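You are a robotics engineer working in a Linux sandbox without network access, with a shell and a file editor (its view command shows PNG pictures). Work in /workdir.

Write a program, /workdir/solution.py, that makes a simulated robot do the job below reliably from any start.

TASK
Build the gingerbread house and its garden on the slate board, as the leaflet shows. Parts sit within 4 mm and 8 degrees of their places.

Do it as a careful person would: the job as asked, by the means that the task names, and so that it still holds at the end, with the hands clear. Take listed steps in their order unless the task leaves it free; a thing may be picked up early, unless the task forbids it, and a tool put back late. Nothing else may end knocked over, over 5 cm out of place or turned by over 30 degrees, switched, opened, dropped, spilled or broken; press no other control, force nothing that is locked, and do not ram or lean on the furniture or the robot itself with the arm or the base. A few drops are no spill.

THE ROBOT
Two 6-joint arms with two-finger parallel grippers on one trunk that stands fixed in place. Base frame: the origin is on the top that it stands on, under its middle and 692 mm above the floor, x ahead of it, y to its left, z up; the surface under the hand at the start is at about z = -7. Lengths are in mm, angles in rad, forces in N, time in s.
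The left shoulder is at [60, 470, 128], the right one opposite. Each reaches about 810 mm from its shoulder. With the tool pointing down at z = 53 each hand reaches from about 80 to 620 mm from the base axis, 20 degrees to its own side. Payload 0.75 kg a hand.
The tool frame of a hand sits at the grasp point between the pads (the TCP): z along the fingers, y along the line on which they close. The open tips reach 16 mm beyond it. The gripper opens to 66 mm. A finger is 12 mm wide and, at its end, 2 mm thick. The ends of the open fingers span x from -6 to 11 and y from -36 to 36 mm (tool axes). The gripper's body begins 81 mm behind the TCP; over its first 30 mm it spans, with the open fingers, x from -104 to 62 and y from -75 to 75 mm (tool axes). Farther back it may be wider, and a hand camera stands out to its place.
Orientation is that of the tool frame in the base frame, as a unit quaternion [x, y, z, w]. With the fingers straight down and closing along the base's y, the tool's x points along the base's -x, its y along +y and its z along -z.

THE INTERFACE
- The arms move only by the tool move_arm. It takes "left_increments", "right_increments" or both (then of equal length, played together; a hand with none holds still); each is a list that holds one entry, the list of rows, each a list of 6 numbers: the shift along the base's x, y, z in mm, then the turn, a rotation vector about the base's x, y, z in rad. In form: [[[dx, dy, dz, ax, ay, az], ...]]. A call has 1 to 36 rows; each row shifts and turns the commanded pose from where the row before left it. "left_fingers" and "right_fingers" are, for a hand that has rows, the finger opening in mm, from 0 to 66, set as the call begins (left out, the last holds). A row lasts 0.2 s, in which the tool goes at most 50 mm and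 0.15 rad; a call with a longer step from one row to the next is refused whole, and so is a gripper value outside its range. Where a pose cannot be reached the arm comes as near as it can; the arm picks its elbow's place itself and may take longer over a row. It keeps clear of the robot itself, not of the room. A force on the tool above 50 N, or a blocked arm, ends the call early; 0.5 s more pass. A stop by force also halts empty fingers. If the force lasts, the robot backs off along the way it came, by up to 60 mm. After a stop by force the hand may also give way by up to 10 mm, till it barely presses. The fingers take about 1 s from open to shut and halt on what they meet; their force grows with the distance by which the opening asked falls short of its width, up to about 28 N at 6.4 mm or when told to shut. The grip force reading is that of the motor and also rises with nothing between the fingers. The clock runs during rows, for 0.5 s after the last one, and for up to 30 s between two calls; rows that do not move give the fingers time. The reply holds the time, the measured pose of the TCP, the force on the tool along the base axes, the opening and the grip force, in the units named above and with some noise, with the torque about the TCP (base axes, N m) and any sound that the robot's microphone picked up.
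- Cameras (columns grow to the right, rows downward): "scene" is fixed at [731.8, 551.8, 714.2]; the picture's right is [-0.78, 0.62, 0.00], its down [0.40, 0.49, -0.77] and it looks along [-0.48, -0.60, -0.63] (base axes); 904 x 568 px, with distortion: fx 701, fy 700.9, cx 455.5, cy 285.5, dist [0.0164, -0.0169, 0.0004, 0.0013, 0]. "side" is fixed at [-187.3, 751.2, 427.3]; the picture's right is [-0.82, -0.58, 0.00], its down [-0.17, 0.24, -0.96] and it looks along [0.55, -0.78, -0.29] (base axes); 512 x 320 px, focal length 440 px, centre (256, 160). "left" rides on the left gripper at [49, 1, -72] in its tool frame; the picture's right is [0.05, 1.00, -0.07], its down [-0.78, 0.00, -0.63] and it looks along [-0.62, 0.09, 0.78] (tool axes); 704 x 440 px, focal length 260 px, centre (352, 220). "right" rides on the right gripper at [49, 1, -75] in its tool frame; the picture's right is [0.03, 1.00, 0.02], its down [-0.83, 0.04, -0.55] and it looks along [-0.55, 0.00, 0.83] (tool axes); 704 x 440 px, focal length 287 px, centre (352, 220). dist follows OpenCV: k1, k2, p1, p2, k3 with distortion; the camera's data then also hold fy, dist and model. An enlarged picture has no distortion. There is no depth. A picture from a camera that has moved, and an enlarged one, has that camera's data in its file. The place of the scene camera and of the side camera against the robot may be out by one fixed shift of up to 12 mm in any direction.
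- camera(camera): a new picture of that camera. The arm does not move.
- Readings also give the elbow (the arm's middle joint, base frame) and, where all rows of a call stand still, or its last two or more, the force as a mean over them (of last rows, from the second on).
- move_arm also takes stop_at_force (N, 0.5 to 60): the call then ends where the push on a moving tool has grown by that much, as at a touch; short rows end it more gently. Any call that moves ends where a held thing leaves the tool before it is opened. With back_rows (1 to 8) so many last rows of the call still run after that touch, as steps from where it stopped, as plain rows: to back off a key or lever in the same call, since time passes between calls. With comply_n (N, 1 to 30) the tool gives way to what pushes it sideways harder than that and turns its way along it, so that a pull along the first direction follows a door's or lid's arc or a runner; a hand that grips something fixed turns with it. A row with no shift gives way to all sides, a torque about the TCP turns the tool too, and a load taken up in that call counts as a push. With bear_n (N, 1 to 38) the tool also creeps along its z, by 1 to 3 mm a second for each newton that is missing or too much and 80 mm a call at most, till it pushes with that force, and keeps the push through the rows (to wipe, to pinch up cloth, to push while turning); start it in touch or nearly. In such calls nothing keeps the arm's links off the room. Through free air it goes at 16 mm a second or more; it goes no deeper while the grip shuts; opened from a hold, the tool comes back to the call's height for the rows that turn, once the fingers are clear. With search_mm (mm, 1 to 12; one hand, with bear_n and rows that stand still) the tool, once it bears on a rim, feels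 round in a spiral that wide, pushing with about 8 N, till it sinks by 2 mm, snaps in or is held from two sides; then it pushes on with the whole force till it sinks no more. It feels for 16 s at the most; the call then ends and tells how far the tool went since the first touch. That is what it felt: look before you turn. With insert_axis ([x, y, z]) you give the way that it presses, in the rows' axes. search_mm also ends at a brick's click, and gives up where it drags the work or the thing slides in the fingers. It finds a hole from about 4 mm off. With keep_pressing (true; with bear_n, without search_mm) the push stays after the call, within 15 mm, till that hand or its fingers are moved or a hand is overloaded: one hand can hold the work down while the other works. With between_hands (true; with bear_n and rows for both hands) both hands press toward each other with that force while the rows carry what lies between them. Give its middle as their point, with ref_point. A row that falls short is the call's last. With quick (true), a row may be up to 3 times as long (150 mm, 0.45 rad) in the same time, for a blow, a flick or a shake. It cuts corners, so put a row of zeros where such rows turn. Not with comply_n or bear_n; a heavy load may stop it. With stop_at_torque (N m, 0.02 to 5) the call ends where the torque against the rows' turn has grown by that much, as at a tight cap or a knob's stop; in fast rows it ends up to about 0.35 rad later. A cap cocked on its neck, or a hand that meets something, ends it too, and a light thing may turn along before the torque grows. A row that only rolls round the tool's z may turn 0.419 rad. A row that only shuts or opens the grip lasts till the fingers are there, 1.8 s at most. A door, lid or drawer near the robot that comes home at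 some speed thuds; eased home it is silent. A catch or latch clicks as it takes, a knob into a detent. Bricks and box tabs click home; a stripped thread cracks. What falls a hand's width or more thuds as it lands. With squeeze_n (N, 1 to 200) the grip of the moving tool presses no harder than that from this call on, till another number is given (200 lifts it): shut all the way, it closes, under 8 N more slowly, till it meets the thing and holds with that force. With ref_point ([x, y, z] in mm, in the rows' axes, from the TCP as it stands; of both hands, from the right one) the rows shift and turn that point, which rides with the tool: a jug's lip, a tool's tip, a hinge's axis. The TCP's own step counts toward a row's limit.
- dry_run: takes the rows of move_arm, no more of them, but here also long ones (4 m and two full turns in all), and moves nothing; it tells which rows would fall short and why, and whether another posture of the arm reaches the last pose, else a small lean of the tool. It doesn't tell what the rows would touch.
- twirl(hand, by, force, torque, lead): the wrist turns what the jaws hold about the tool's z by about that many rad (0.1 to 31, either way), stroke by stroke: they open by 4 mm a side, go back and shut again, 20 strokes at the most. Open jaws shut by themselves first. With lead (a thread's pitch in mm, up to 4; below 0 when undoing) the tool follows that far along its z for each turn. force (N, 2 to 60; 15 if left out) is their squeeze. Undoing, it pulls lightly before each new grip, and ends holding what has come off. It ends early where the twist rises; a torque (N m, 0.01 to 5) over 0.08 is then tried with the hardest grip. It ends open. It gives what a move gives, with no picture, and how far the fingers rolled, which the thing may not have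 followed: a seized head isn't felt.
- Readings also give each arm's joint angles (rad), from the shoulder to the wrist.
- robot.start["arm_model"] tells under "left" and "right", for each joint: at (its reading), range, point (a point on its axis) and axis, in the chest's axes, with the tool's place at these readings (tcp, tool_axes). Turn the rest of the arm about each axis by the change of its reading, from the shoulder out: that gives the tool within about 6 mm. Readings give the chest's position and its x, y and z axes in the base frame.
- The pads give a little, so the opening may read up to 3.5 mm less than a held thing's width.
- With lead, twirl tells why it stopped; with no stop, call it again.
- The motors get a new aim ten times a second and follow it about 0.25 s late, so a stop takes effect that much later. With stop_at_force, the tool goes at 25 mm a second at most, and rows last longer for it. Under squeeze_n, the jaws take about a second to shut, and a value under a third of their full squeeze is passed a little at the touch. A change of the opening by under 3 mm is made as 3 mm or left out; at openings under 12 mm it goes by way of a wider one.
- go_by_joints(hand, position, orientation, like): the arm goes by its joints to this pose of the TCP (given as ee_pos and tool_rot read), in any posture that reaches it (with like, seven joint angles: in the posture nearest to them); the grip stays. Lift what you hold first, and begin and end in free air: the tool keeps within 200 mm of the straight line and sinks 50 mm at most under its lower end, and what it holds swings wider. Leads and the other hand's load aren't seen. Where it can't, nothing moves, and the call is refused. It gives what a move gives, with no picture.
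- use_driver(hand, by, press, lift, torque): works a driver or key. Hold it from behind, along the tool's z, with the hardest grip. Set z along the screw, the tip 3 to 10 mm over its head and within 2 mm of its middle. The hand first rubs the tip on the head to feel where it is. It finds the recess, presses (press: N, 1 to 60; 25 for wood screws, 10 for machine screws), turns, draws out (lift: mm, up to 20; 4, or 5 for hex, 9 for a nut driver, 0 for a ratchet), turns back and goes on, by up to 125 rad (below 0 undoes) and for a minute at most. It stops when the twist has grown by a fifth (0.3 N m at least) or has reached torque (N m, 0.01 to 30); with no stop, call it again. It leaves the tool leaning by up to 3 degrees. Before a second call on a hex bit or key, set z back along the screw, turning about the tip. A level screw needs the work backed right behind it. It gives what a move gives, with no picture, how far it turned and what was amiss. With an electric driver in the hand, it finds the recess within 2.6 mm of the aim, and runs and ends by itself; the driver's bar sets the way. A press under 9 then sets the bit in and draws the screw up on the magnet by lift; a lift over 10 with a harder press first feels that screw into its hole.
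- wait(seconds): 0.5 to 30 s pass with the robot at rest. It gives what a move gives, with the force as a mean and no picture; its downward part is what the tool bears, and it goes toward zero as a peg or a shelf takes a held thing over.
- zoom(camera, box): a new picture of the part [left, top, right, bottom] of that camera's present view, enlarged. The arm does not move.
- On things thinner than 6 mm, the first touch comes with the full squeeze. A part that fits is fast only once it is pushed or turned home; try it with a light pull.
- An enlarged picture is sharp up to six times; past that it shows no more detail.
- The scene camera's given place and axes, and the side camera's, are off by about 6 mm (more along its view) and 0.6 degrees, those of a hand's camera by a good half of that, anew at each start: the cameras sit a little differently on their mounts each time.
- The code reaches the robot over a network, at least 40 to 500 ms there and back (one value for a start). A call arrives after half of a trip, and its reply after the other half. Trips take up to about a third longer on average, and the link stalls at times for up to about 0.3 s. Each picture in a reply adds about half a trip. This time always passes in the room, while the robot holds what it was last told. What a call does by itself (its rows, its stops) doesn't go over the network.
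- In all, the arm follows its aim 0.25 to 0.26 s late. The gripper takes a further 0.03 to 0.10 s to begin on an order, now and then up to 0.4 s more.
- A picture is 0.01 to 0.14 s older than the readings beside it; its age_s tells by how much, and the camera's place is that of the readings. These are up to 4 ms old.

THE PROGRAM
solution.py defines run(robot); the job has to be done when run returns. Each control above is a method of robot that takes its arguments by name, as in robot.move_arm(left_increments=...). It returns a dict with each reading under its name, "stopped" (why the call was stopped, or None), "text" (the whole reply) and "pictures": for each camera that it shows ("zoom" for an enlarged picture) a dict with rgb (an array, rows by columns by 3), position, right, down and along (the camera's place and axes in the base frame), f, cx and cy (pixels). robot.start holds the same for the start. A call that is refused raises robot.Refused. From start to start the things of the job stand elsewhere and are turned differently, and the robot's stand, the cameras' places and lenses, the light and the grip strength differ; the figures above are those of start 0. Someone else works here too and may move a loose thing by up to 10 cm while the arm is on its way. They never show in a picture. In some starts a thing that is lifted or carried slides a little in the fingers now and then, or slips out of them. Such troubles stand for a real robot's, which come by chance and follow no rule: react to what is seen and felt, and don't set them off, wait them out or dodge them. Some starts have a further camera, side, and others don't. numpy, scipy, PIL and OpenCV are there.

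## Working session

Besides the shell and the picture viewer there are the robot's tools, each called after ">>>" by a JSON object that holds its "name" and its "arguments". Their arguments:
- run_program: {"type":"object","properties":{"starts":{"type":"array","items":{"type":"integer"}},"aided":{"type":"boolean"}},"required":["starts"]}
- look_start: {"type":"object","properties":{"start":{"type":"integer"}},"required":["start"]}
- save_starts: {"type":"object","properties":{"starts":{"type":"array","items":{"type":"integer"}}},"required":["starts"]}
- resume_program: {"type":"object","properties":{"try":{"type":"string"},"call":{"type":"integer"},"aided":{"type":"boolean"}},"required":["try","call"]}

Start 0 reads:
t: 0.0
left_ee_pos: [332.4, 123.3, 201.9]
left_tool_rot: [0.0, 1.0, 0.006, -0.004]
left_ft_force: [0.0, 0.9, -0.3]
left_wrist_torque: [-0.04, 0.0, -0.02]
left_finger_gap: 66.0
left_grip_force: 0.1
left_joint angles: [0.904, 0.293, 0.0, 1.265, 0.0, 1.599, 0.904]
left_elbow: [149.1, 356.9, 397.9]
right_ee_pos: [353.4, -224.6, 247.8]
right_tool_rot: [0.0, 1.0, -0.004, -0.003]
right_ft_force: [1.0, -1.3, 0.7]
right_wrist_torque: [0.01, 0.0, 0.05]
right_finger_gap: 66.0
right_grip_force: 0.1
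right_joint angles: [0.698, 0.089, 0.0, 1.395, -0.002, 1.67, 0.696]
right_elbow: [125.9, -415.2, 421.9]
chest position: [-0.2, -0.0, 128.1]
chest axes: [[1.0, -0.0001, 0.0], [0.0001, 1.0, 0.0], [0.0, 0.0, 1.0]]
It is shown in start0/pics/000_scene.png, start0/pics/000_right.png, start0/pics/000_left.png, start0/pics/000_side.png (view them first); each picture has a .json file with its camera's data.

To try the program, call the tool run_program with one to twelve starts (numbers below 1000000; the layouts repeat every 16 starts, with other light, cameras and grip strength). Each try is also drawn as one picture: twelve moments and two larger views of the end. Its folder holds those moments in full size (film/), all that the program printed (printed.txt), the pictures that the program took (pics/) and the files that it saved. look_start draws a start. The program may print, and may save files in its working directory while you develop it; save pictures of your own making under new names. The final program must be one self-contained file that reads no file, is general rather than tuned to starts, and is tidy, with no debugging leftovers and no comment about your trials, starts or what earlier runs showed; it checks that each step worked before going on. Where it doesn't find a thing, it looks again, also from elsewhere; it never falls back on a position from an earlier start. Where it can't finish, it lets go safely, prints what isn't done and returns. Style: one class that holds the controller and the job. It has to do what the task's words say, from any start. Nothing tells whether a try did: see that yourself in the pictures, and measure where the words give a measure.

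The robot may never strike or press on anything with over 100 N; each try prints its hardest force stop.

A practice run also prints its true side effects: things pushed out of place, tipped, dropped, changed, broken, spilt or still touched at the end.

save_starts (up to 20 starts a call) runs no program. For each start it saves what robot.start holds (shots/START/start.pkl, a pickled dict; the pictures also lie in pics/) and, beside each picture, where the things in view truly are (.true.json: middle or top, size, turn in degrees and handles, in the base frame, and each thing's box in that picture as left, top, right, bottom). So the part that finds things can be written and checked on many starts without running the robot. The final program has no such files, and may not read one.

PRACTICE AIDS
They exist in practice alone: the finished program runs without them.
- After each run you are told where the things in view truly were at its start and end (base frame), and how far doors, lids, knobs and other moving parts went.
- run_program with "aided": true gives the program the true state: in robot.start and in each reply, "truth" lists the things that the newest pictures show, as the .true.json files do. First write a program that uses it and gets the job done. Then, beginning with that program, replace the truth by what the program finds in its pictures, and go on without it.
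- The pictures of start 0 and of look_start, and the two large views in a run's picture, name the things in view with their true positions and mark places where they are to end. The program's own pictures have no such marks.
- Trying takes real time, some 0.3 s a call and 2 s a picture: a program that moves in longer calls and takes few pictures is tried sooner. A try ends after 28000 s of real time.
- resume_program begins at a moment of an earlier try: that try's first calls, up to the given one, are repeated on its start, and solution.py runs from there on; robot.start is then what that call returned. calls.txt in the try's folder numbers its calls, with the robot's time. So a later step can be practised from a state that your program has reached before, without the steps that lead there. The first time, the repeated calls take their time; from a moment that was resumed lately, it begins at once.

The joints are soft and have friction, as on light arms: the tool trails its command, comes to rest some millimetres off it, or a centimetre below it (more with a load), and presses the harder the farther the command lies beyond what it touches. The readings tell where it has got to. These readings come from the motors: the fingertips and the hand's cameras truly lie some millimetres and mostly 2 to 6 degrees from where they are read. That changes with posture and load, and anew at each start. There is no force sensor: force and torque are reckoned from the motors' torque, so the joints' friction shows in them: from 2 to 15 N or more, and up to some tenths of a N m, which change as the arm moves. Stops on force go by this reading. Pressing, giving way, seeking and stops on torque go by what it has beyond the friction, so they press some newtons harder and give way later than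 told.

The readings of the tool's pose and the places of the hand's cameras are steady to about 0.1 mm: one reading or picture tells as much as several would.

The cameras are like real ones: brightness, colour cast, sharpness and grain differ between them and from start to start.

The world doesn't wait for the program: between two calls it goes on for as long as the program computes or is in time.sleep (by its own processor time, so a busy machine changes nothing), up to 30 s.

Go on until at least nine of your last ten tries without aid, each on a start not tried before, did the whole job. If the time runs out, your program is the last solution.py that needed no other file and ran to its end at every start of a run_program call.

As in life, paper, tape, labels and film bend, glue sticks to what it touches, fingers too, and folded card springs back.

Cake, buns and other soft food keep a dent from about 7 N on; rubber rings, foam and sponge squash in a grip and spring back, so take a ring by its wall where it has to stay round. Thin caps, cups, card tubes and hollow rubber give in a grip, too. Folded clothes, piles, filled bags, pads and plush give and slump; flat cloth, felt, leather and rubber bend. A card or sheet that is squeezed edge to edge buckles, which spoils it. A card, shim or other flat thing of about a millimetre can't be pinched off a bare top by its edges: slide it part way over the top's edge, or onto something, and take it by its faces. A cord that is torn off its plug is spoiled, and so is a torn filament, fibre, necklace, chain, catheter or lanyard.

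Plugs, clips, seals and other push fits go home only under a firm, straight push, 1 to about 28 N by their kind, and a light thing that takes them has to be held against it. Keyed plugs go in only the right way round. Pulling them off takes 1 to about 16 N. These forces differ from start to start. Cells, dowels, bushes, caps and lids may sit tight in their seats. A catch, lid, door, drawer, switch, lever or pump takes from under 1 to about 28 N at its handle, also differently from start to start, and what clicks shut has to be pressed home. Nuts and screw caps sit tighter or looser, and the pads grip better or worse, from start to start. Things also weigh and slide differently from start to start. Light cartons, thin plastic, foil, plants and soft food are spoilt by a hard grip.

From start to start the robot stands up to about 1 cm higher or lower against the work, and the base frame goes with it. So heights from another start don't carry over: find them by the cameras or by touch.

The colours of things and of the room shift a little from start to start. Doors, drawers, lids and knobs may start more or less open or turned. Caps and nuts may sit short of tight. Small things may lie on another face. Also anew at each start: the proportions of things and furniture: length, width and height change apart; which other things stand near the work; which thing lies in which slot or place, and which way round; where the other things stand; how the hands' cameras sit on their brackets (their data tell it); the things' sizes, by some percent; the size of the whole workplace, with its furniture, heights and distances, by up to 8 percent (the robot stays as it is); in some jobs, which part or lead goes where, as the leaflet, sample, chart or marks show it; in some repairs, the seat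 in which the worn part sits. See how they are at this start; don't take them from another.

```bash
cd /workdir; ls -laR . | head -60; for f in start0/pics/*.json; do echo $f; cat $f; echo; done; nproc; free -g
```

```text
.:
total 16
drwxr-xr-x  4 agent agent 4096 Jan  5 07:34 .
drwxr-xr-x 22 root  root  4096 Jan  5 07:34 ..
drwxr-xr-x  2 agent agent 4096 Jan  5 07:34 pics
drwxr-xr-x  3 agent agent 4096 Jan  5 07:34 start0

./pics:
total 8
drwxr-xr-x 2 agent agent 4096 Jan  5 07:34 .
drwxr-xr-x 4 agent agent 4096 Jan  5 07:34 ..

./start0:
total 12
drwxr-xr-x 3 agent agent 4096 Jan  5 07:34 .
drwxr-xr-x 4 agent agent 4096 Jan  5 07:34 ..
drwxr-xr-x 2 agent agent 4096 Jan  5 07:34 pics

./start0/pics:
total 1888
drwxr-xr-x 2 agent agent   4096 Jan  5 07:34 .
drwxr-xr-x 3 agent agent   4096 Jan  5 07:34 ..
-rw-r--r-- 1 agent agent    196 Jan  1  1970 000_left.json
-rw-r--r-- 1 agent agent 398912 Jan  1  1970 000_left.png
-rw-r--r-- 1 agent agent    195 Jan  1  1970 000_right.json
-rw-r--r-- 1 agent agent 489136 Jan  1  1970 000_right.png
-rw-r--r-- 1 agent agent    272 Jan  1  1970 000_scene.json
-rw-r--r-- 1 agent agent 743172 Jan  1  1970 000_scene.png
-rw-r--r-- 1 agent agent    196 Jan  1  1970 000_side.json
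-rw-r--r-- 1 agent agent 268202 Jan  1  1970 000_side.png
start0/pics/000_left.json
{"position": [284.1, 123.2, 273.0], "right": [-0.0513, 0.9954, 0.0807], "down": [0.7862, -0.0096, 0.6179], "along": [0.6158, 0.0952, -0.7821], "f": 259.8, "cx": 352.0, "cy": 220.0, "age_s": 0.031}
start0/pics/000_right.json
{"position": [304.8, -222.9, 323.6], "right": [-0.0316, 0.999, -0.032], "down": [0.8363, 0.044, 0.5465], "along": [0.5474, -0.0095, -0.8369], "f": 287.2, "cx": 352.0, "cy": 220.0, "age_s": 0.036}
start0/pics/000_scene.json
{"position": [731.8, 551.8, 714.2], "right": [-0.7812, 0.6243, 0.0], "down": [0.3953, 0.4946, -0.774], "along": [-0.4832, -0.6046, -0.6332], "f": 701.0, "cx": 455.5, "cy": 285.5, "fy": 700.9, "dist": [0.0164, -0.0169, 0.0004, 0.0013, 0], "model": "radial", "age_s": 0.073}
start0/pics/000_side.json
{"position": [-187.3, 751.2, 427.3], "right": [-0.818, -0.5752, 0.0], "down": [-0.1675, 0.2382, -0.9567], "along": [0.5503, -0.7826, -0.2912], "f": 439.6, "cx": 256.0, "cy": 160.0, "age_s": 0.067}
2
               total        used        free      shared  buff/cache   available
Mem:               3           0           3           0           0           3
Swap:              0           0           0
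```

View /workdir/start0/pics/000_scene.png

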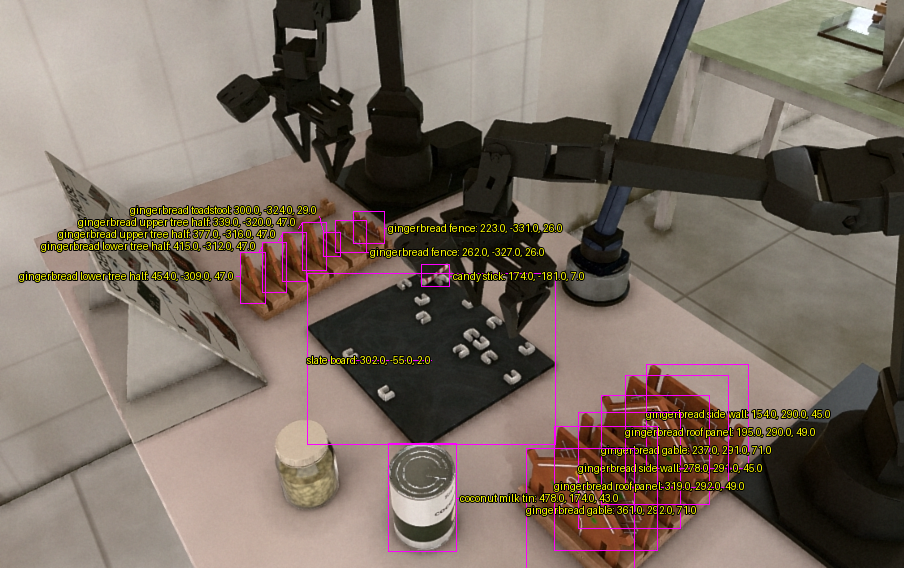

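View /workdir/start0/pics/000_right.png

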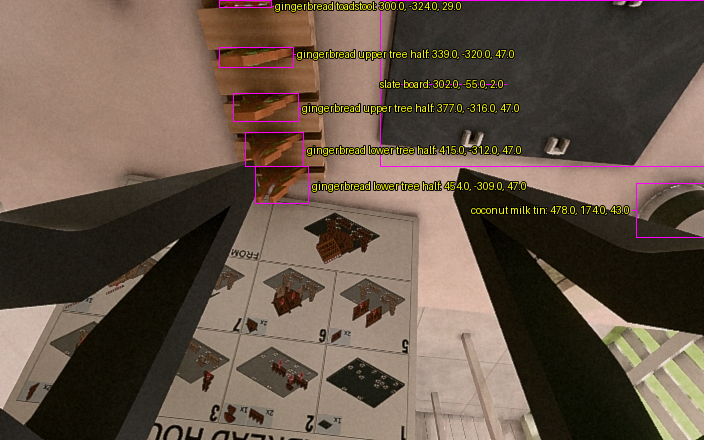

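View /workdir/start0/pics/000_left.png

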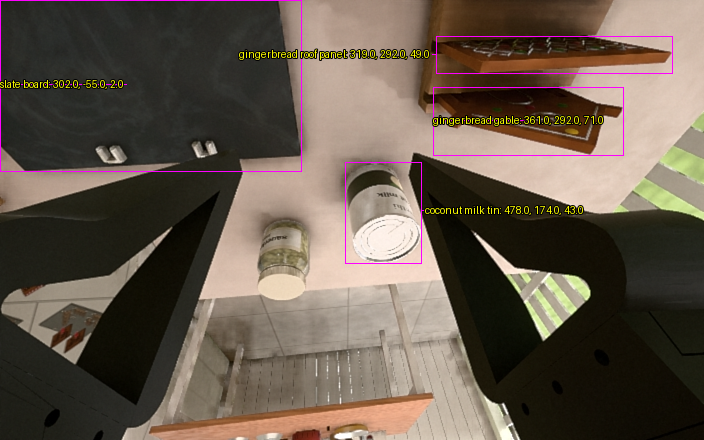

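View /workdir/start0/pics/000_side.png

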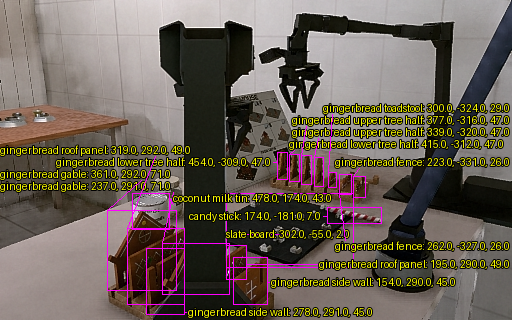

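>>> {"name": "save_starts", "arguments": {"starts": [0,1,2,3,4,5,6,7,8,9,10,11,12,13,14,15,16,17,18,19]}}

```text
shots/0: start.pkl, pics/000_scene.true.json, pics/000_right.true.json, pics/000_left.true.json, pics/000_side.true.json
shots/1: start.pkl, pics/000_scene.true.json, pics/000_right.true.json, pics/000_left.true.json, pics/000_side.true.json
shots/2: start.pkl, pics/000_scene.true.json, pics/000_right.true.json, pics/000_left.true.json, pics/000_side.true.json
shots/3: start.pkl, pics/000_scene.true.json, pics/000_right.true.json, pics/000_left.true.json, pics/000_side.true.json
shots/4: start.pkl, pics/000_scene.true.json, pics/000_right.true.json, pics/000_left.true.json, pics/000_side.true.json
shots/5: start.pkl, pics/000_scene.true.json, pics/000_right.true.json, pics/000_left.true.json, pics/000_side.true.json
shots/6: start.pkl, pics/000_scene.true.json, pics/000_right.true.json, pics/000_left.true.json, pics/000_side.true.json
shots/7: start.pkl, pics/000_scene.true.json, pics/000_right.true.json, pics/000_left.true.json, pics/000_side.true.json
shots/8: start.pkl, pics/000_scene.true.json, pics/000_right.true.json, pics/000_left.true.json, pics/000_side.true.json
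shots/9: start.pkl, pics/000_scene.true.json, pics/000_right.true.json, pics/000_left.true.json, pics/000_side.true.json
shots/10: start.pkl, pics/000_scene.true.json, pics/000_right.true.json, pics/000_left.true.json, pics/000_side.true.json
shots/11: start.pkl, pics/000_scene.true.json, pics/000_right.true.json, pics/000_left.true.json, pics/000_side.true.json
shots/12: start.pkl, pics/000_scene.true.json, pics/000_right.true.json, pics/000_left.true.json, pics/000_side.true.json
shots/13: start.pkl, pics/000_scene.true.json, pics/000_right.true.json, pics/000_left.true.json, pics/000_side.true.json
shots/14: start.pkl, pics/000_scene.true.json, pics/000_right.true.json, pics/000_left.true.json, pics/000_side.true.json
shots/15: start.pkl, pics/000_scene.true.json, pics/000_right.true.json, pics/000_left.true.json, pics/000_side.true.json
shots/16: start.pkl, pics/000_scene.true.json, pics/000_right.true.json, pics/000_left.true.json, pics/000_side.true.json
shots/17: start.pkl, pics/000_scene.true.json, pics/000_right.true.json, pics/000_left.true.json, pics/000_side.true.json
shots/18: start.pkl, pics/000_scene.true.json, pics/000_right.true.json, pics/000_left.true.json, pics/000_side.true.json
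shots/19: start.pkl, pics/000_scene.true.json, pics/000_right.true.json, pics/000_left.true.json, pics/000_side.true.json
```

>>> {"name": "look_start", "arguments": {"start": 1}}

```text
t: 0.0
left_ee_pos: [391.1, 358.0, 239.7]
left_tool_rot: [0.001, 1.0, 0.002, -0.005]
left_ft_force: [0.3, 0.6, -0.5]
left_wrist_torque: [-0.02, -0.02, 0.0]
left_finger_gap: 66.0
left_grip_force: 0.0
left_joint angles: [0.326, -0.024, 0.0, 1.562, 0.0, 1.618, 0.325]
left_elbow: [108.8, 452.7, 428.9]
right_ee_pos: [288.6, -28.6, 201.8]
right_tool_rot: [-0.001, 1.0, -0.006, -0.004]
right_ft_force: [-0.7, 1.2, 0.1]
right_wrist_torque: [-0.03, 0.03, -0.01]
right_finger_gap: 66.0
right_grip_force: 0.0
right_joint angles: [1.093, 0.532, 0.0, 0.887, 0.002, 1.738, 1.091]
right_elbow: [154.0, -289.0, 356.0]
chest position: [0.0, -0.0, 128.1]
chest axes: [[1.0, -0.0004, 0.0], [0.0004, 1.0, 0.0], [0.0, 0.0, 1.0]]
pictures: runs/002_start1/pics/000_scene.png, runs/002_start1/pics/000_right.png, runs/002_start1/pics/000_left.png, runs/002_start1/pics/000_side.png
```

```bash
cd /workdir; ls -la shots/0 shots/0/pics; cat shots/0/pics/000_scene.true.json; echo; cat shots/1/pics/000_scene.true.json; python3 -c "
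import pickle
d=pickle.load(open('shots/0/start.pkl','rb'))
for k,v in d.items():
    if k!='pictures': print(k, v)
for k,v in d['pictures'].items(): print(k, {a:(b if a!='rgb' else b.shape) for a,b in v.items()})
"; python3 -c "
import sys, numpy, scipy, cv2, PIL; print(sys.version, numpy.__version__, scipy.__version__, cv2.__version__, PIL.__version__)"; pip list 2>/dev/null; which gcc g++ cc
```

```text
shots/0:
total 3820
drwxr-xr-x  3 agent agent    4096 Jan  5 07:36 .
drwxr-xr-x 22 agent agent    4096 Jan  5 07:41 ..
drwxr-xr-x  2 agent agent    4096 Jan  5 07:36 pics
-rw-r--r--  1 agent agent 3895644 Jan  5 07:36 start.pkl

shots/0/pics:
total 1928
drwxr-xr-x 2 agent agent   4096 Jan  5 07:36 .
drwxr-xr-x 3 agent agent   4096 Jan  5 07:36 ..
-rw-r--r-- 1 agent agent    196 Jan  1  1970 000_left.json
-rw-r--r-- 1 agent agent 413740 Jan  1  1970 000_left.png
-rw-r--r-- 1 agent agent   2477 Jan  1  1970 000_left.true.json
-rw-r--r-- 1 agent agent    195 Jan  1  1970 000_right.json
-rw-r--r-- 1 agent agent 503463 Jan  1  1970 000_right.png
-rw-r--r-- 1 agent agent   2562 Jan  1  1970 000_right.true.json
-rw-r--r-- 1 agent agent    272 Jan  1  1970 000_scene.json
-rw-r--r-- 1 agent agent 754586 Jan  1  1970 000_scene.png
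-rw-r--r-- 1 agent agent   2832 Jan  1  1970 000_scene.true.json
-rw-r--r-- 1 agent agent    196 Jan  1  1970 000_side.json
-rw-r--r-- 1 agent agent 253561 Jan  1  1970 000_side.png
-rw-r--r-- 1 agent agent   2832 Jan  1  1970 000_side.true.json
{"time_s": 0.0, "things": [{"name": "slate board", "centre": [302.0, -55.0, 2.0], "size": [289.0, 241.0, 18.0], "yaw": -90.0, "tilt": 0, "foot_top_z": [-7.0, 11.0], "box": [307, 273, 555, 444]}, {"name": "gingerbread side wall", "centre": [154.0, 290.0, 45.0], "size": [135.0, 7.0, 77.0], "yaw": 91.0, "tilt": 0, "foot_top_z": [6.0, 83.0], "box": [646, 364, 748, 468]}, {"name": "gingerbread side wall", "centre": [278.0, 291.0, 45.0], "size": [135.0, 7.0, 77.0], "yaw": -89.0, "tilt": 0, "foot_top_z": [6.0, 83.0], "box": [578, 412, 680, 528]}, {"name": "gingerbread gable", "centre": [237.0, 291.0, 71.0], "size": [150.0, 7.0, 130.0], "yaw": 91.0, "tilt": 0, "foot_top_z": [6.0, 137.0], "box": [601, 395, 709, 504]}, {"name": "gingerbread gable", "centre": [361.0, 292.0, 71.0], "size": [150.0, 7.0, 130.0], "yaw": 91.0, "tilt": 0, "foot_top_z": [6.0, 137.0], "box": [526, 448, 634, 570]}, {"name": "gingerbread lower tree half", "centre": [415.0, -312.0, 47.0], "size": [54.0, 7.0, 81.0], "yaw": 96.0, "tilt": 0, "foot_top_z": [6.0, 87.0], "box": [262, 242, 286, 292]}, {"name": "gingerbread lower tree half", "centre": [454.0, -309.0, 47.0], "size": [54.0, 7.0, 81.0], "yaw": -84.0, "tilt": 0, "foot_top_z": [6.0, 87.0], "box": [240, 252, 265, 303]}, {"name": "gingerbread upper tree half", "centre": [339.0, -320.0, 47.0], "size": [54.0, 7.0, 81.0], "yaw": 96.0, "tilt": 0, "foot_top_z": [6.0, 87.0], "box": [302, 222, 326, 270]}, {"name": "gingerbread upper tree half", "centre": [377.0, -316.0, 47.0], "size": [54.0, 7.0, 81.0], "yaw": -84.0, "tilt":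 0, "foot_top_z": [6.0, 87.0], "box": [282, 232, 306, 281]}, {"name": "gingerbread fence", "centre": [223.0, -331.0, 26.0], "size": [77.0, 7.0, 39.0], "yaw": 96.0, "tilt": 0, "foot_top_z": [6.0, 45.0], "box": [353, 211, 384, 243]}, {"name": "gingerbread fence", "centre": [262.0, -327.0, 26.0], "size": [77.0, 7.0, 39.0], "yaw": 96.0, "tilt": 0, "foot_top_z": [6.0, 45.0], "box": [335, 220, 366, 252]}, {"name": "gingerbread toadstool", "centre": [300.0, -324.0, 29.0], "size": [40.0, 7.0, 45.0], "yaw": 96.0, "tilt": 0, "foot_top_z": [6.0, 52.0], "box": [323, 232, 340, 256]}, {"name": "gingerbread roof panel", "centre": [195.0, 290.0, 49.0], "size": [135.0, 7.0, 85.0], "yaw": 91.0, "tilt": 0, "foot_top_z": [6.0, 91.0], "box": [625, 375, 728, 487]}, {"name": "gingerbread roof panel", "centre": [319.0, 292.0, 49.0], "size": [135.0, 7.0, 85.0], "yaw": -89.0, "tilt": 0, "foot_top_z": [6.0, 91.0], "box": [554, 426, 657, 550]}, {"name": "candy stick", "centre": [174.0, -181.0, 7.0], "size": [125.0, 12.0, 12.0], "yaw": -160.0, "tilt": 79, "foot_top_z": [-9.0, 23.0], "box": [421, 264, 449, 286]}, {"name": "coconut milk tin", "centre": [478.0, 174.0, 43.0], "size": [70.0, 70.0, 101.0], "yaw": -137.0, "tilt": 0, "foot_top_z": [-7.0, 93.0], "box": [388, 443, 456, 551]}]}
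{"time_s": 0.0, "things": [{"name": "slate board", "centre": [323.0, 74.0, 3.0], "size": [313.0, 261.0, 20.0], "yaw": -96.0, "tilt": 0, "foot_top_z": [-7.0, 13.0], "box": [401, 266, 660, 438]}, {"name": "gingerbread side wall", "centre": [269.0, 426.0, 49.0], "size": [146.0, 7.0, 84.0], "yaw": 109.0, "tilt": 0, "foot_top_z": [7.0, 91.0], "box": [346, 413, 415, 547]}, {"name": "gingerbread side wall", "centre": [312.0, 440.0, 49.0], "size": [146.0, 7.0, 84.0], "yaw": 109.0, "tilt": 0, "foot_top_z": [7.0, 91.0], "box": [311, 402, 385, 533]}, {"name": "gingerbread gable", "centre": [439.0, 483.0, 78.0], "size": [163.0, 7.0, 141.0], "yaw": 109.0, "tilt": 0, "foot_top_z": [7.0, 148.0], "box": [213, 371, 296, 489]}, {"name": "gingerbread gable", "centre": [482.0, 497.0, 78.0], "size": [163.0, 7.0, 141.0], "yaw": 109.0, "tilt": 0, "foot_top_z": [7.0, 148.0], "box": [183, 361, 269, 476]}, {"name": "gingerbread lower tree half", "centre": [304.0, -214.0, 51.0], "size": [58.0, 7.0, 88.0], "yaw": 94.0, "tilt": 0, "foot_top_z": [7.0, 95.0], "box": [632, 220, 654, 271]}, {"name": "gingerbread lower tree half", "centre": [387.0, -208.0, 51.0], "size": [58.0, 7.0, 88.0], "yaw": -86.0, "tilt": 0, "foot_top_z": [7.0, 95.0], "box": [591, 203, 611, 252]}, {"name": "gingerbread upper tree half", "centre": [346.0, -211.0, 51.0], "size": [58.0, 7.0, 88.0], "yaw": -86.0, "tilt": 0, "foot_top_z": [7.0, 95.0], "box": [611, 211, 633, 261]}, {"name": "gingerbread upper tree half", "centre": [429.0, -205.0, 51.0], "size": [58.0, 7.0, 88.0], "yaw": 94.0, "tilt": 0, "foot_top_z": [7.0, 95.0], "box": [572, 205, 589, 243]}, {"name": "gingerbread fence", "centre": [179.0, -223.0, 28.0], "size": [84.0, 7.0, 42.0], "yaw": 94.0, "tilt": 0, "foot_top_z": [7.0, 49.0], "box": [696, 261, 725, 304]}, {"name": "gingerbread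 fence", "centre": [221.0, -220.0, 28.0], "size": [84.0, 7.0, 42.0], "yaw": 94.0, "tilt": 0, "foot_top_z": [7.0, 49.0], "box": [673, 252, 701, 294]}, {"name": "gingerbread toadstool", "centre": [262.0, -217.0, 32.0], "size": [44.0, 7.0, 49.0], "yaw": 94.0, "tilt": 0, "foot_top_z": [7.0, 56.0], "box": [658, 248, 674, 276]}, {"name": "gingerbread roof panel", "centre": [354.0, 454.0, 53.0], "size": [146.0, 7.0, 92.0], "yaw": 109.0, "tilt": 0, "foot_top_z": [7.0, 99.0], "box": [278, 387, 356, 519]}, {"name": "gingerbread roof panel", "centre": [397.0, 468.0, 53.0], "size": [146.0, 7.0, 92.0], "yaw": 109.0, "tilt": 0, "foot_top_z": [7.0, 99.0], "box": [245, 377, 326, 506]}, {"name": "candy stick", "centre": [358.0, -346.0, -1.0], "size": [136.0, 13.0, 13.0], "yaw": 20.0, "tilt": 0, "foot_top_z": [-7.0, 5.0], "box": [620, 215, 691, 236]}, {"name": "wide biscuit rack", "centre": [376.0, 461.0, 7.0], "size": [157.0, 254.0, 29.0], "yaw": -71.0, "tilt": 0, "foot_top_z": [-7.0, 22.0], "box": [189, 407, 425, 562]}]}stopped None
text t: 0.0
left_ee_pos: [332.4, 123.3, 201.9]
left_tool_rot: [0.0, 1.0, 0.006, -0.004]
left_ft_force: [0.0, 0.9, -0.3]
left_wrist_torque: [-0.04, 0.0, -0.02]
left_finger_gap: 66.0
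left_grip_force: 0.1
left_joint angles: [0.904, 0.293, 0.0, 1.265, 0.0, 1.599, 0.904]
left_elbow: [149.1, 356.9, 397.9]
right_ee_pos: [353.4, -224.6, 247.8]
right_tool_rot: [0.0, 1.0, -0.004, -0.003]
right_ft_force: [1.0, -1.3, 0.7]
right_wrist_torque: [0.01, 0.0, 0.05]
right_finger_gap: 66.0
right_grip_force: 0.1
right_joint angles: [0.698, 0.089, 0.0, 1.395, -0.002, 1.67, 0.696]
right_elbow: [125.9, -415.2, 421.9]
chest position: [-0.2, -0.0, 128.1]
chest axes: [[1.0, -0.0001, 0.0], [0.0001, 1.0, 0.0], [0.0, 0.0, 1.0]]
t 0.0
left_ee_pos [332.4, 123.3, 201.9]
left_tool_rot [0.0, 1.0, 0.006, -0.004]
left_ft_force [0.0, 0.9, -0.3]
left_wrist_torque [-0.04, 0.0, -0.02]
left_finger_gap 66.0
left_grip_force 0.1
left_joint angles [0.904, 0.293, 0.0, 1.265, 0.0, 1.599, 0.904]
left_elbow [149.1, 356.9, 397.9]
right_ee_pos [353.4, -224.6, 247.8]
right_tool_rot [0.0, 1.0, -0.004, -0.003]
right_ft_force [1.0, -1.3, 0.7]
right_wrist_torque [0.01, 0.0, 0.05]
right_finger_gap 66.0
right_grip_force 0.1
right_joint angles [0.698, 0.089, 0.0, 1.395, -0.002, 1.67, 0.696]
right_elbow [125.9, -415.2, 421.9]
chest position [-0.2, -0.0, 128.1]
chest axes [[1.0, -0.0001, 0.0], [0.0001, 1.0, 0.0], [0.0, 0.0, 1.0]]
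arm_model {'left': {'at': [0.90478, 0.29374, 0.0, 1.26467, 0.0, 1.5989, 0.90338], 'range': [[-3.05433, 3.05433], [-1.81514, 1.22173], [0.0, 0.0], [0.03491, 3.10669], [-3.05433, 3.05433], [-1.8326, 2.19911], [-3.05433, 3.05433]], 'point': [[60.0, 470.0, -48.0], [60.0, 470.0, 0.0], [60.0, 470.0, 0.0], [148.9, 356.9, 269.9], [272.5, 199.6, 272.4], [334.2, 121.0, 273.7], [333.2, 122.3, 168.9]], 'axis': [[0.0, 0.0, -1.0], [0.7863, 0.6178, 0.0], [0.0, 0.0, 0.0], [0.7863, 0.6178, 0.0], [-0.6178, 0.7862, -0.0124], [0.7863, 0.6178, -0.0001], [0.0097, -0.0122, 0.9999]], 'slides': [False, False, False, False, False, False, False], 'tcp': [332.4, 123.4, 73.9], 'tool_axes': [[-1.0, 0.0006, 0.0089], [0.0007, 0.9999, 0.0122], [-0.0089, 0.0122, -0.9999]]}, 'right': {'at': [0.69778, 0.08919, 0.0, 1.39417, -0.00209, 1.67011, 0.69708], 'range': [[-3.05433, 3.05433], [-1.81514, 1.22173], [0.0, 0.0], [0.03491, 3.10669], [-3.05433, 3.05433], [-1.8326, 2.19911], [-3.05433, 3.05433]], 'point': [[60.0, -470.0, -48.0], [60.0, -470.0, 0.0], [60.0, -470.0, 0.0], [125.9, -414.7, 293.5], [278.6, -286.7, 311.0], [354.9, -222.7, 319.8], [354.1, -223.7, 215.0]], 'axis': [[0.0, 0.0, 1.0], [-0.6425, 0.7663, 0.0], [0.0, 0.0, 0.0], [-0.6425, 0.7663, 0.0], [0.7634, 0.64, 0.0874], [-0.6423, 0.7664, -0.002], [-0.0078, -0.0091, -0.9999]], 'slides': [False, False, False, False, False, False, False], 'tcp': [353.5, -224.6, 120.0], 'tool_axes': [[-1.0, 0.0004, 0.007], [0.0003, 1.0, -0.0091], [-0.007, -0.0091, -0.9999]]}}
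scene {'position': array([731.8, 551.8, 714.2]), 'right': array([-0.7812,  0.6243,  0.    ]), 'down': array([ 0.3953,  0.4946, -0.774 ]), 'along': array([-0.4832, -0.6046, -0.6332]), 'f': 701.0, 'cx': 455.5, 'cy': 285.5, 'fy': 700.9, 'dist': array([ 0.0164, -0.0169,  0.0004,  0.0013,  0.    ]), 'model': 'radial', 'age_s': 0.073, 'rgb': (568, 904, 3)}
right {'position': array([ 304.8, -222.9,  323.6]), 'right': array([-0.0316,  0.999 , -0.032 ]), 'down': array([0.8363, 0.044 , 0.5465]), 'along': array([ 0.5474, -0.0095, -0.8369]), 'f': 287.2, 'cx': 352.0, 'cy': 220.0, 'age_s': 0.036, 'rgb': (440, 704, 3)}
left {'position': array([284.1, 123.2, 273. ]), 'right': array([-0.0513,  0.9954,  0.0807]), 'down': array([ 0.7862, -0.0096,  0.6179]), 'along': array([ 0.6158,  0.0952, -0.7821]), 'f': 259.8, 'cx': 352.0, 'cy': 220.0, 'age_s': 0.031, 'rgb': (440, 704, 3)}
side {'position': array([-187.3,  751.2,  427.3]), 'right': array([-0.818 , -0.5752,  0.    ]), 'down': array([-0.1675,  0.2382, -0.9567]), 'along': array([ 0.5503, -0.7826, -0.2912]), 'f': 439.6, 'cx': 256.0, 'cy': 160.0, 'age_s': 0.067, 'rgb': (320, 512, 3)}
3.13.15 (main, Aug  5 2026, 12:25:43) [GCC 15.3.0] 2.3.5 1.16.1 4.12.0 12.3.0which: no gcc in (/usr/local/sbin:/usr/local/bin:/usr/sbin:/usr/bin:/sbin:/bin)
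which: no g++ in (/usr/local/sbin:/usr/local/bin:/usr/sbin:/usr/bin:/sbin:/bin)
which: no cc in (/usr/local/sbin:/usr/local/bin:/usr/sbin:/usr/bin:/sbin:/bin)
```

View /workdir/runs/002_start1/pics/000_scene.png

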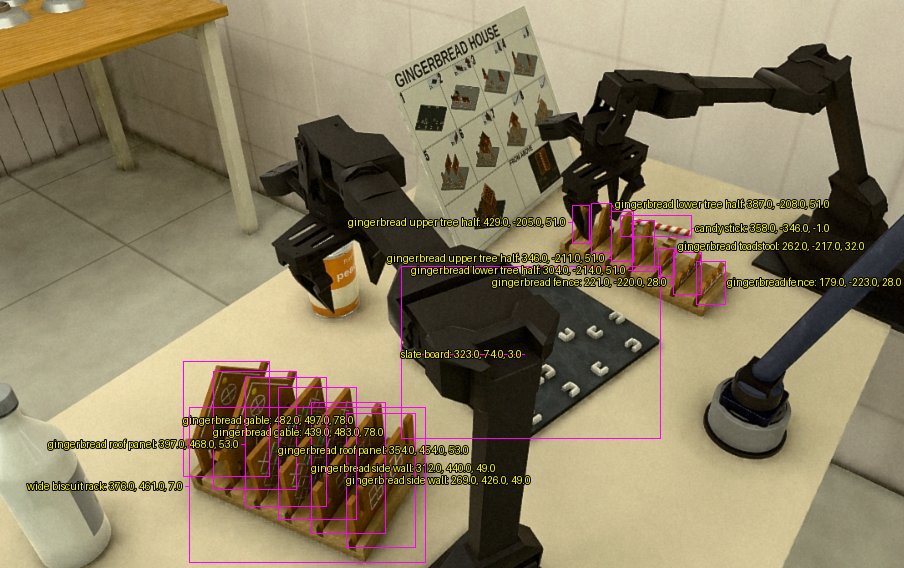

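```bash
cd /workdir; mkdir -p tmp; cat > tmp/mont.py <<'E'
import cv2, numpy as np, sys
def mont(files, out, cols=2, scale=1.0, labels=None):
    ims=[cv2.imread(f) if isinstance(f,str) else f for f in files]
    ims=[cv2.resize(i,None,fx=scale,fy=scale,interpolation=cv2.INTER_AREA if scale<1 else cv2.INTER_CUBIC) for i in ims]
    h=max(i.shape[0] for i in ims); w=max(i.shape[1] for i in ims)
    rows=(len(ims)+cols-1)//cols
    M=np.zeros((rows*h,cols*w,3),np.uint8)
    for k,i in enumerate(ims):
        if i.ndim==2: i=cv2.cvtColor(i,cv2.COLOR_GRAY2BGR)
        r,c=divmod(k,cols); M[r*h:r*h+i.shape[0],c*w:c*w+i.shape[1]]=i
        l=labels[k] if labels else (files[k][-28:] if isinstance(files[k],str) else str(k))
        cv2.putText(M,l,(c*w+4,r*h+14),0,0.45,(0,255,255),1)
    cv2.imwrite(out,M)
if __name__=='__main__':
    mont(sys.argv[4:],sys.argv[1],int(sys.argv[2]),float(sys.argv[3]))
E
python3 tmp/mont.py tmp/a.png 2 1 shots/{2,3,4,5}/pics/000_scene.png
python3 tmp/mont.py tmp/b.png 3 0.7 shots/{6,7,8,9,10,11,12,13,14,15,16,17}/pics/000_scene.png
python3 - <<'E'
import json,glob
for s in range(20):
    T={}
    for f in glob.glob(f'shots/{s}/pics/*.true.json'):
        for t in json.load(open(f))['things']:
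            T[(t['name'],tuple(t.get('centre',t.get('top'))))]=t
    c=json.load(open(f'shots/{s}/pics/000_scene.json'))
    print('==',s,c['position'],c['f'])
    for k,t in T.items():
        if 'ginger' not in k[0]: print('  ',k[0],k[1],t['size'],t['yaw'],t['tilt'], [x for x in t if x not in('name','centre','size','yaw','tilt','foot_top_z','box')])
E
```

```text
== 0 [731.8, 551.8, 714.2] 701.0
   slate board (302.0, -55.0, 2.0) [289.0, 241.0, 18.0] -90.0 0 []
   candy stick (174.0, -181.0, 7.0) [125.0, 12.0, 12.0] -160.0 79 []
   coconut milk tin (478.0, 174.0, 43.0) [70.0, 70.0, 101.0] -137.0 0 []
== 1 [-188.1, 768.2, 789.6] 742.4
   slate board (323.0, 74.0, 3.0) [313.0, 261.0, 20.0] -96.0 0 []
   candy stick (358.0, -346.0, -1.0) [136.0, 13.0, 13.0] 20.0 0 []
   wide biscuit rack (376.0, 461.0, 7.0) [157.0, 254.0, 29.0] -71.0 0 []
== 2 [647.3, 268.3, 928.1] 538.3
   slate board (335.0, -97.0, 2.0) [294.0, 245.0, 19.0] 159.0 0 []
   candy stick (64.0, -285.0, -1.0) [127.0, 12.0, 12.0] 176.0 0 []
   narrow biscuit rack (423.0, 180.0, 7.0) [98.0, 263.0, 27.0] -77.0 0 []
== 3 [-378.7, 528.8, 661.5] 778.8
   slate board (233.0, -8.0, 9.0) [294.0, 245.0, 19.0] 91.0 0 []
   candy stick (278.0, -420.0, 6.0) [127.0, 12.0, 12.0] 8.0 0 []
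   gherkins jar (482.0, 69.0, 66.0) [79.0, 79.0, 132.0] -136.0 0 []
== 4 [985.7, -418.7, 1124.2] 781.2
   slate board (245.0, 96.0, 1.0) [310.0, 258.0, 20.0] 98.0 0 []
   candy stick (216.0, -344.0, -3.0) [134.0, 12.0, 12.0] -31.0 0 []
   narrow biscuit rack (316.0, -220.0, 5.0) [103.0, 277.0, 29.0] -91.0 0 []
== 5 [123.2, -647.5, 953.6] 740.1
   slate board (301.0, -78.0, 4.0) [292.0, 243.0, 18.0] -73.0 0 []
   candy stick (127.0, -272.0, 1.0) [126.0, 12.0, 12.0] -8.0 0 []
   narrow biscuit rack (350.0, -330.0, 9.0) [97.0, 261.0, 27.0] -85.0 0 []
== 6 [615.3, 743.6, 1062.5] 771.1
   slate board (233.0, 16.0, -1.0) [282.0, 235.0, 18.0] -87.0 0 []
   candy stick (306.0, -312.0, -4.0) [122.0, 11.0, 11.0] -180.0 0 []
   pepper mill (493.0, 177.0, 74.0) [52.0, 52.0, 168.0] -29.0 0 []
== 7 [-267.8, 1190.1, 1168.9] 771.1
   slate board (298.0, -59.0, 5.0) [286.0, 238.0, 18.0] 175.0 0 []
   candy stick (143.0, -289.0, 2.0) [124.0, 11.0, 11.0] 31.0 0 []
   wide biscuit rack (371.0, 266.0, 10.0) [143.0, 232.0, 27.0] -107.0 0 []
== 8 [892.4, 643.0, 1227.6] 778.8
   slate board (431.0, 82.0, 1.0) [307.0, 256.0, 19.0] -94.0 0 []
   candy stick (153.0, -81.0, -2.0) [133.0, 12.0, 12.0] 71.0 0 []
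   narrow biscuit rack (371.0, -178.0, 6.0) [102.0, 275.0, 29.0] -89.0 0 []
== 9 [-178.2, -671.0, 1243.0] 748.5
   slate board (256.0, -51.0, 1.0) [303.0, 252.0, 19.0] 162.0 0 []
   candy stick (296.0, -387.0, -3.0) [131.0, 12.0, 12.0] 87.0 0 []
   wide biscuit rack (297.0, 282.0, 5.0) [151.0, 246.0, 28.0] -87.0 0 []
== 10 [-177.1, -673.5, 955.8] 699.0
   slate board (335.0, -4.0, 0.0) [311.0, 259.0, 20.0] -174.0 0 []
   candy stick (280.0, -454.0, -3.0) [135.0, 12.0, 12.0] 17.0 0 []
   narrow biscuit rack (269.0, 314.0, 5.0) [104.0, 279.0, 29.0] -86.0 0 []
== 11 [996.4, 65.6, 717.3] 755.9
   slate board (279.0, -49.0, 9.0) [293.0, 244.0, 19.0] -100.0 0 []
   candy stick (395.0, -460.0, 6.0) [127.0, 12.0, 12.0] -63.0 0 []
   narrow biscuit rack (311.0, -318.0, 14.0) [98.0, 263.0, 27.0] -104.0 0 []
== 12 [-127.1, -371.1, 914.2] 512.3
   slate board (204.0, 60.0, 1.0) [280.0, 234.0, 18.0] 178.0 0 []
   candy stick (201.0, -305.0, -2.0) [121.0, 11.0, 11.0] 14.0 0 []
   narrow biscuit rack (219.0, -159.0, 6.0) [93.0, 251.0, 26.0] -83.0 0 []
== 13 [-51.1, -675.1, 815.0] 700.6
   slate board (221.0, 67.0, 1.0) [302.0, 252.0, 19.0] -173.0 0 []
   candy stick (220.0, -89.0, 3.0) [131.0, 12.0, 12.0] -140.0 6 []
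   narrow biscuit rack (437.0, -224.0, 6.0) [101.0, 270.0, 28.0] -79.0 0 []
== 14 [318.5, -578.1, 875.8] 509.2
   slate board (249.0, 94.0, 2.0) [305.0, 254.0, 19.0] -111.0 0 []
   candy stick (319.0, -379.0, -2.0) [132.0, 12.0, 12.0] 6.0 0 []
   coconut milk tin (479.0, 269.0, 50.0) [78.0, 78.0, 115.0] -20.0 0 []
== 15 [-840.7, 1048.8, 1170.2] 778.8
   slate board (318.0, 67.0, 0.0) [307.0, 256.0, 19.0] -6.0 0 []
   candy stick (250.0, -454.0, -3.0) [133.0, 12.0, 12.0] 31.0 0 []
   hob cream bottle (567.0, -3.0, 116.0) [75.0, 75.0, 251.0] -160.0 0 []
== 16 [1404.4, -335.8, 1365.3] 778.8
   slate board (302.0, -55.0, 2.0) [289.0, 241.0, 18.0] -90.0 0 []
   candy stick (177.0, -188.0, 8.0) [125.0, 12.0, 12.0] -159.0 12 []
   coconut milk tin (478.0, 174.0, 43.0) [70.0, 70.0, 101.0] -137.0 0 []
== 17 [-733.1, 894.0, 1409.5] 748.5
   slate board (323.0, 74.0, 3.0) [313.0, 261.0, 20.0] -96.0 0 []
   candy stick (358.0, -346.0, -1.0) [136.0, 13.0, 13.0] 20.0 0 []
   wide biscuit rack (376.0, 461.0, 7.0) [157.0, 254.0, 29.0] -71.0 0 []
== 18 [1029.8, 139.4, 652.0] 717.3
   slate board (335.0, -97.0, 2.0) [294.0, 245.0, 19.0] 159.0 0 []
   candy stick (64.0, -285.0, -1.0) [127.0, 12.0, 12.0] 176.0 0 []
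   narrow biscuit rack (423.0, 180.0, 7.0) [98.0, 263.0, 27.0] -77.0 0 []
== 19 [1108.4, -208.6, 1082.4] 755.9
   slate board (233.0, -8.0, 9.0) [294.0, 245.0, 19.0] 91.0 0 []
   candy stick (278.0, -420.0, 6.0) [127.0, 12.0, 12.0] 8.0 0 []
   gherkins jar (482.0, 69.0, 66.0) [79.0, 79.0, 132.0] -136.0 0 []
```

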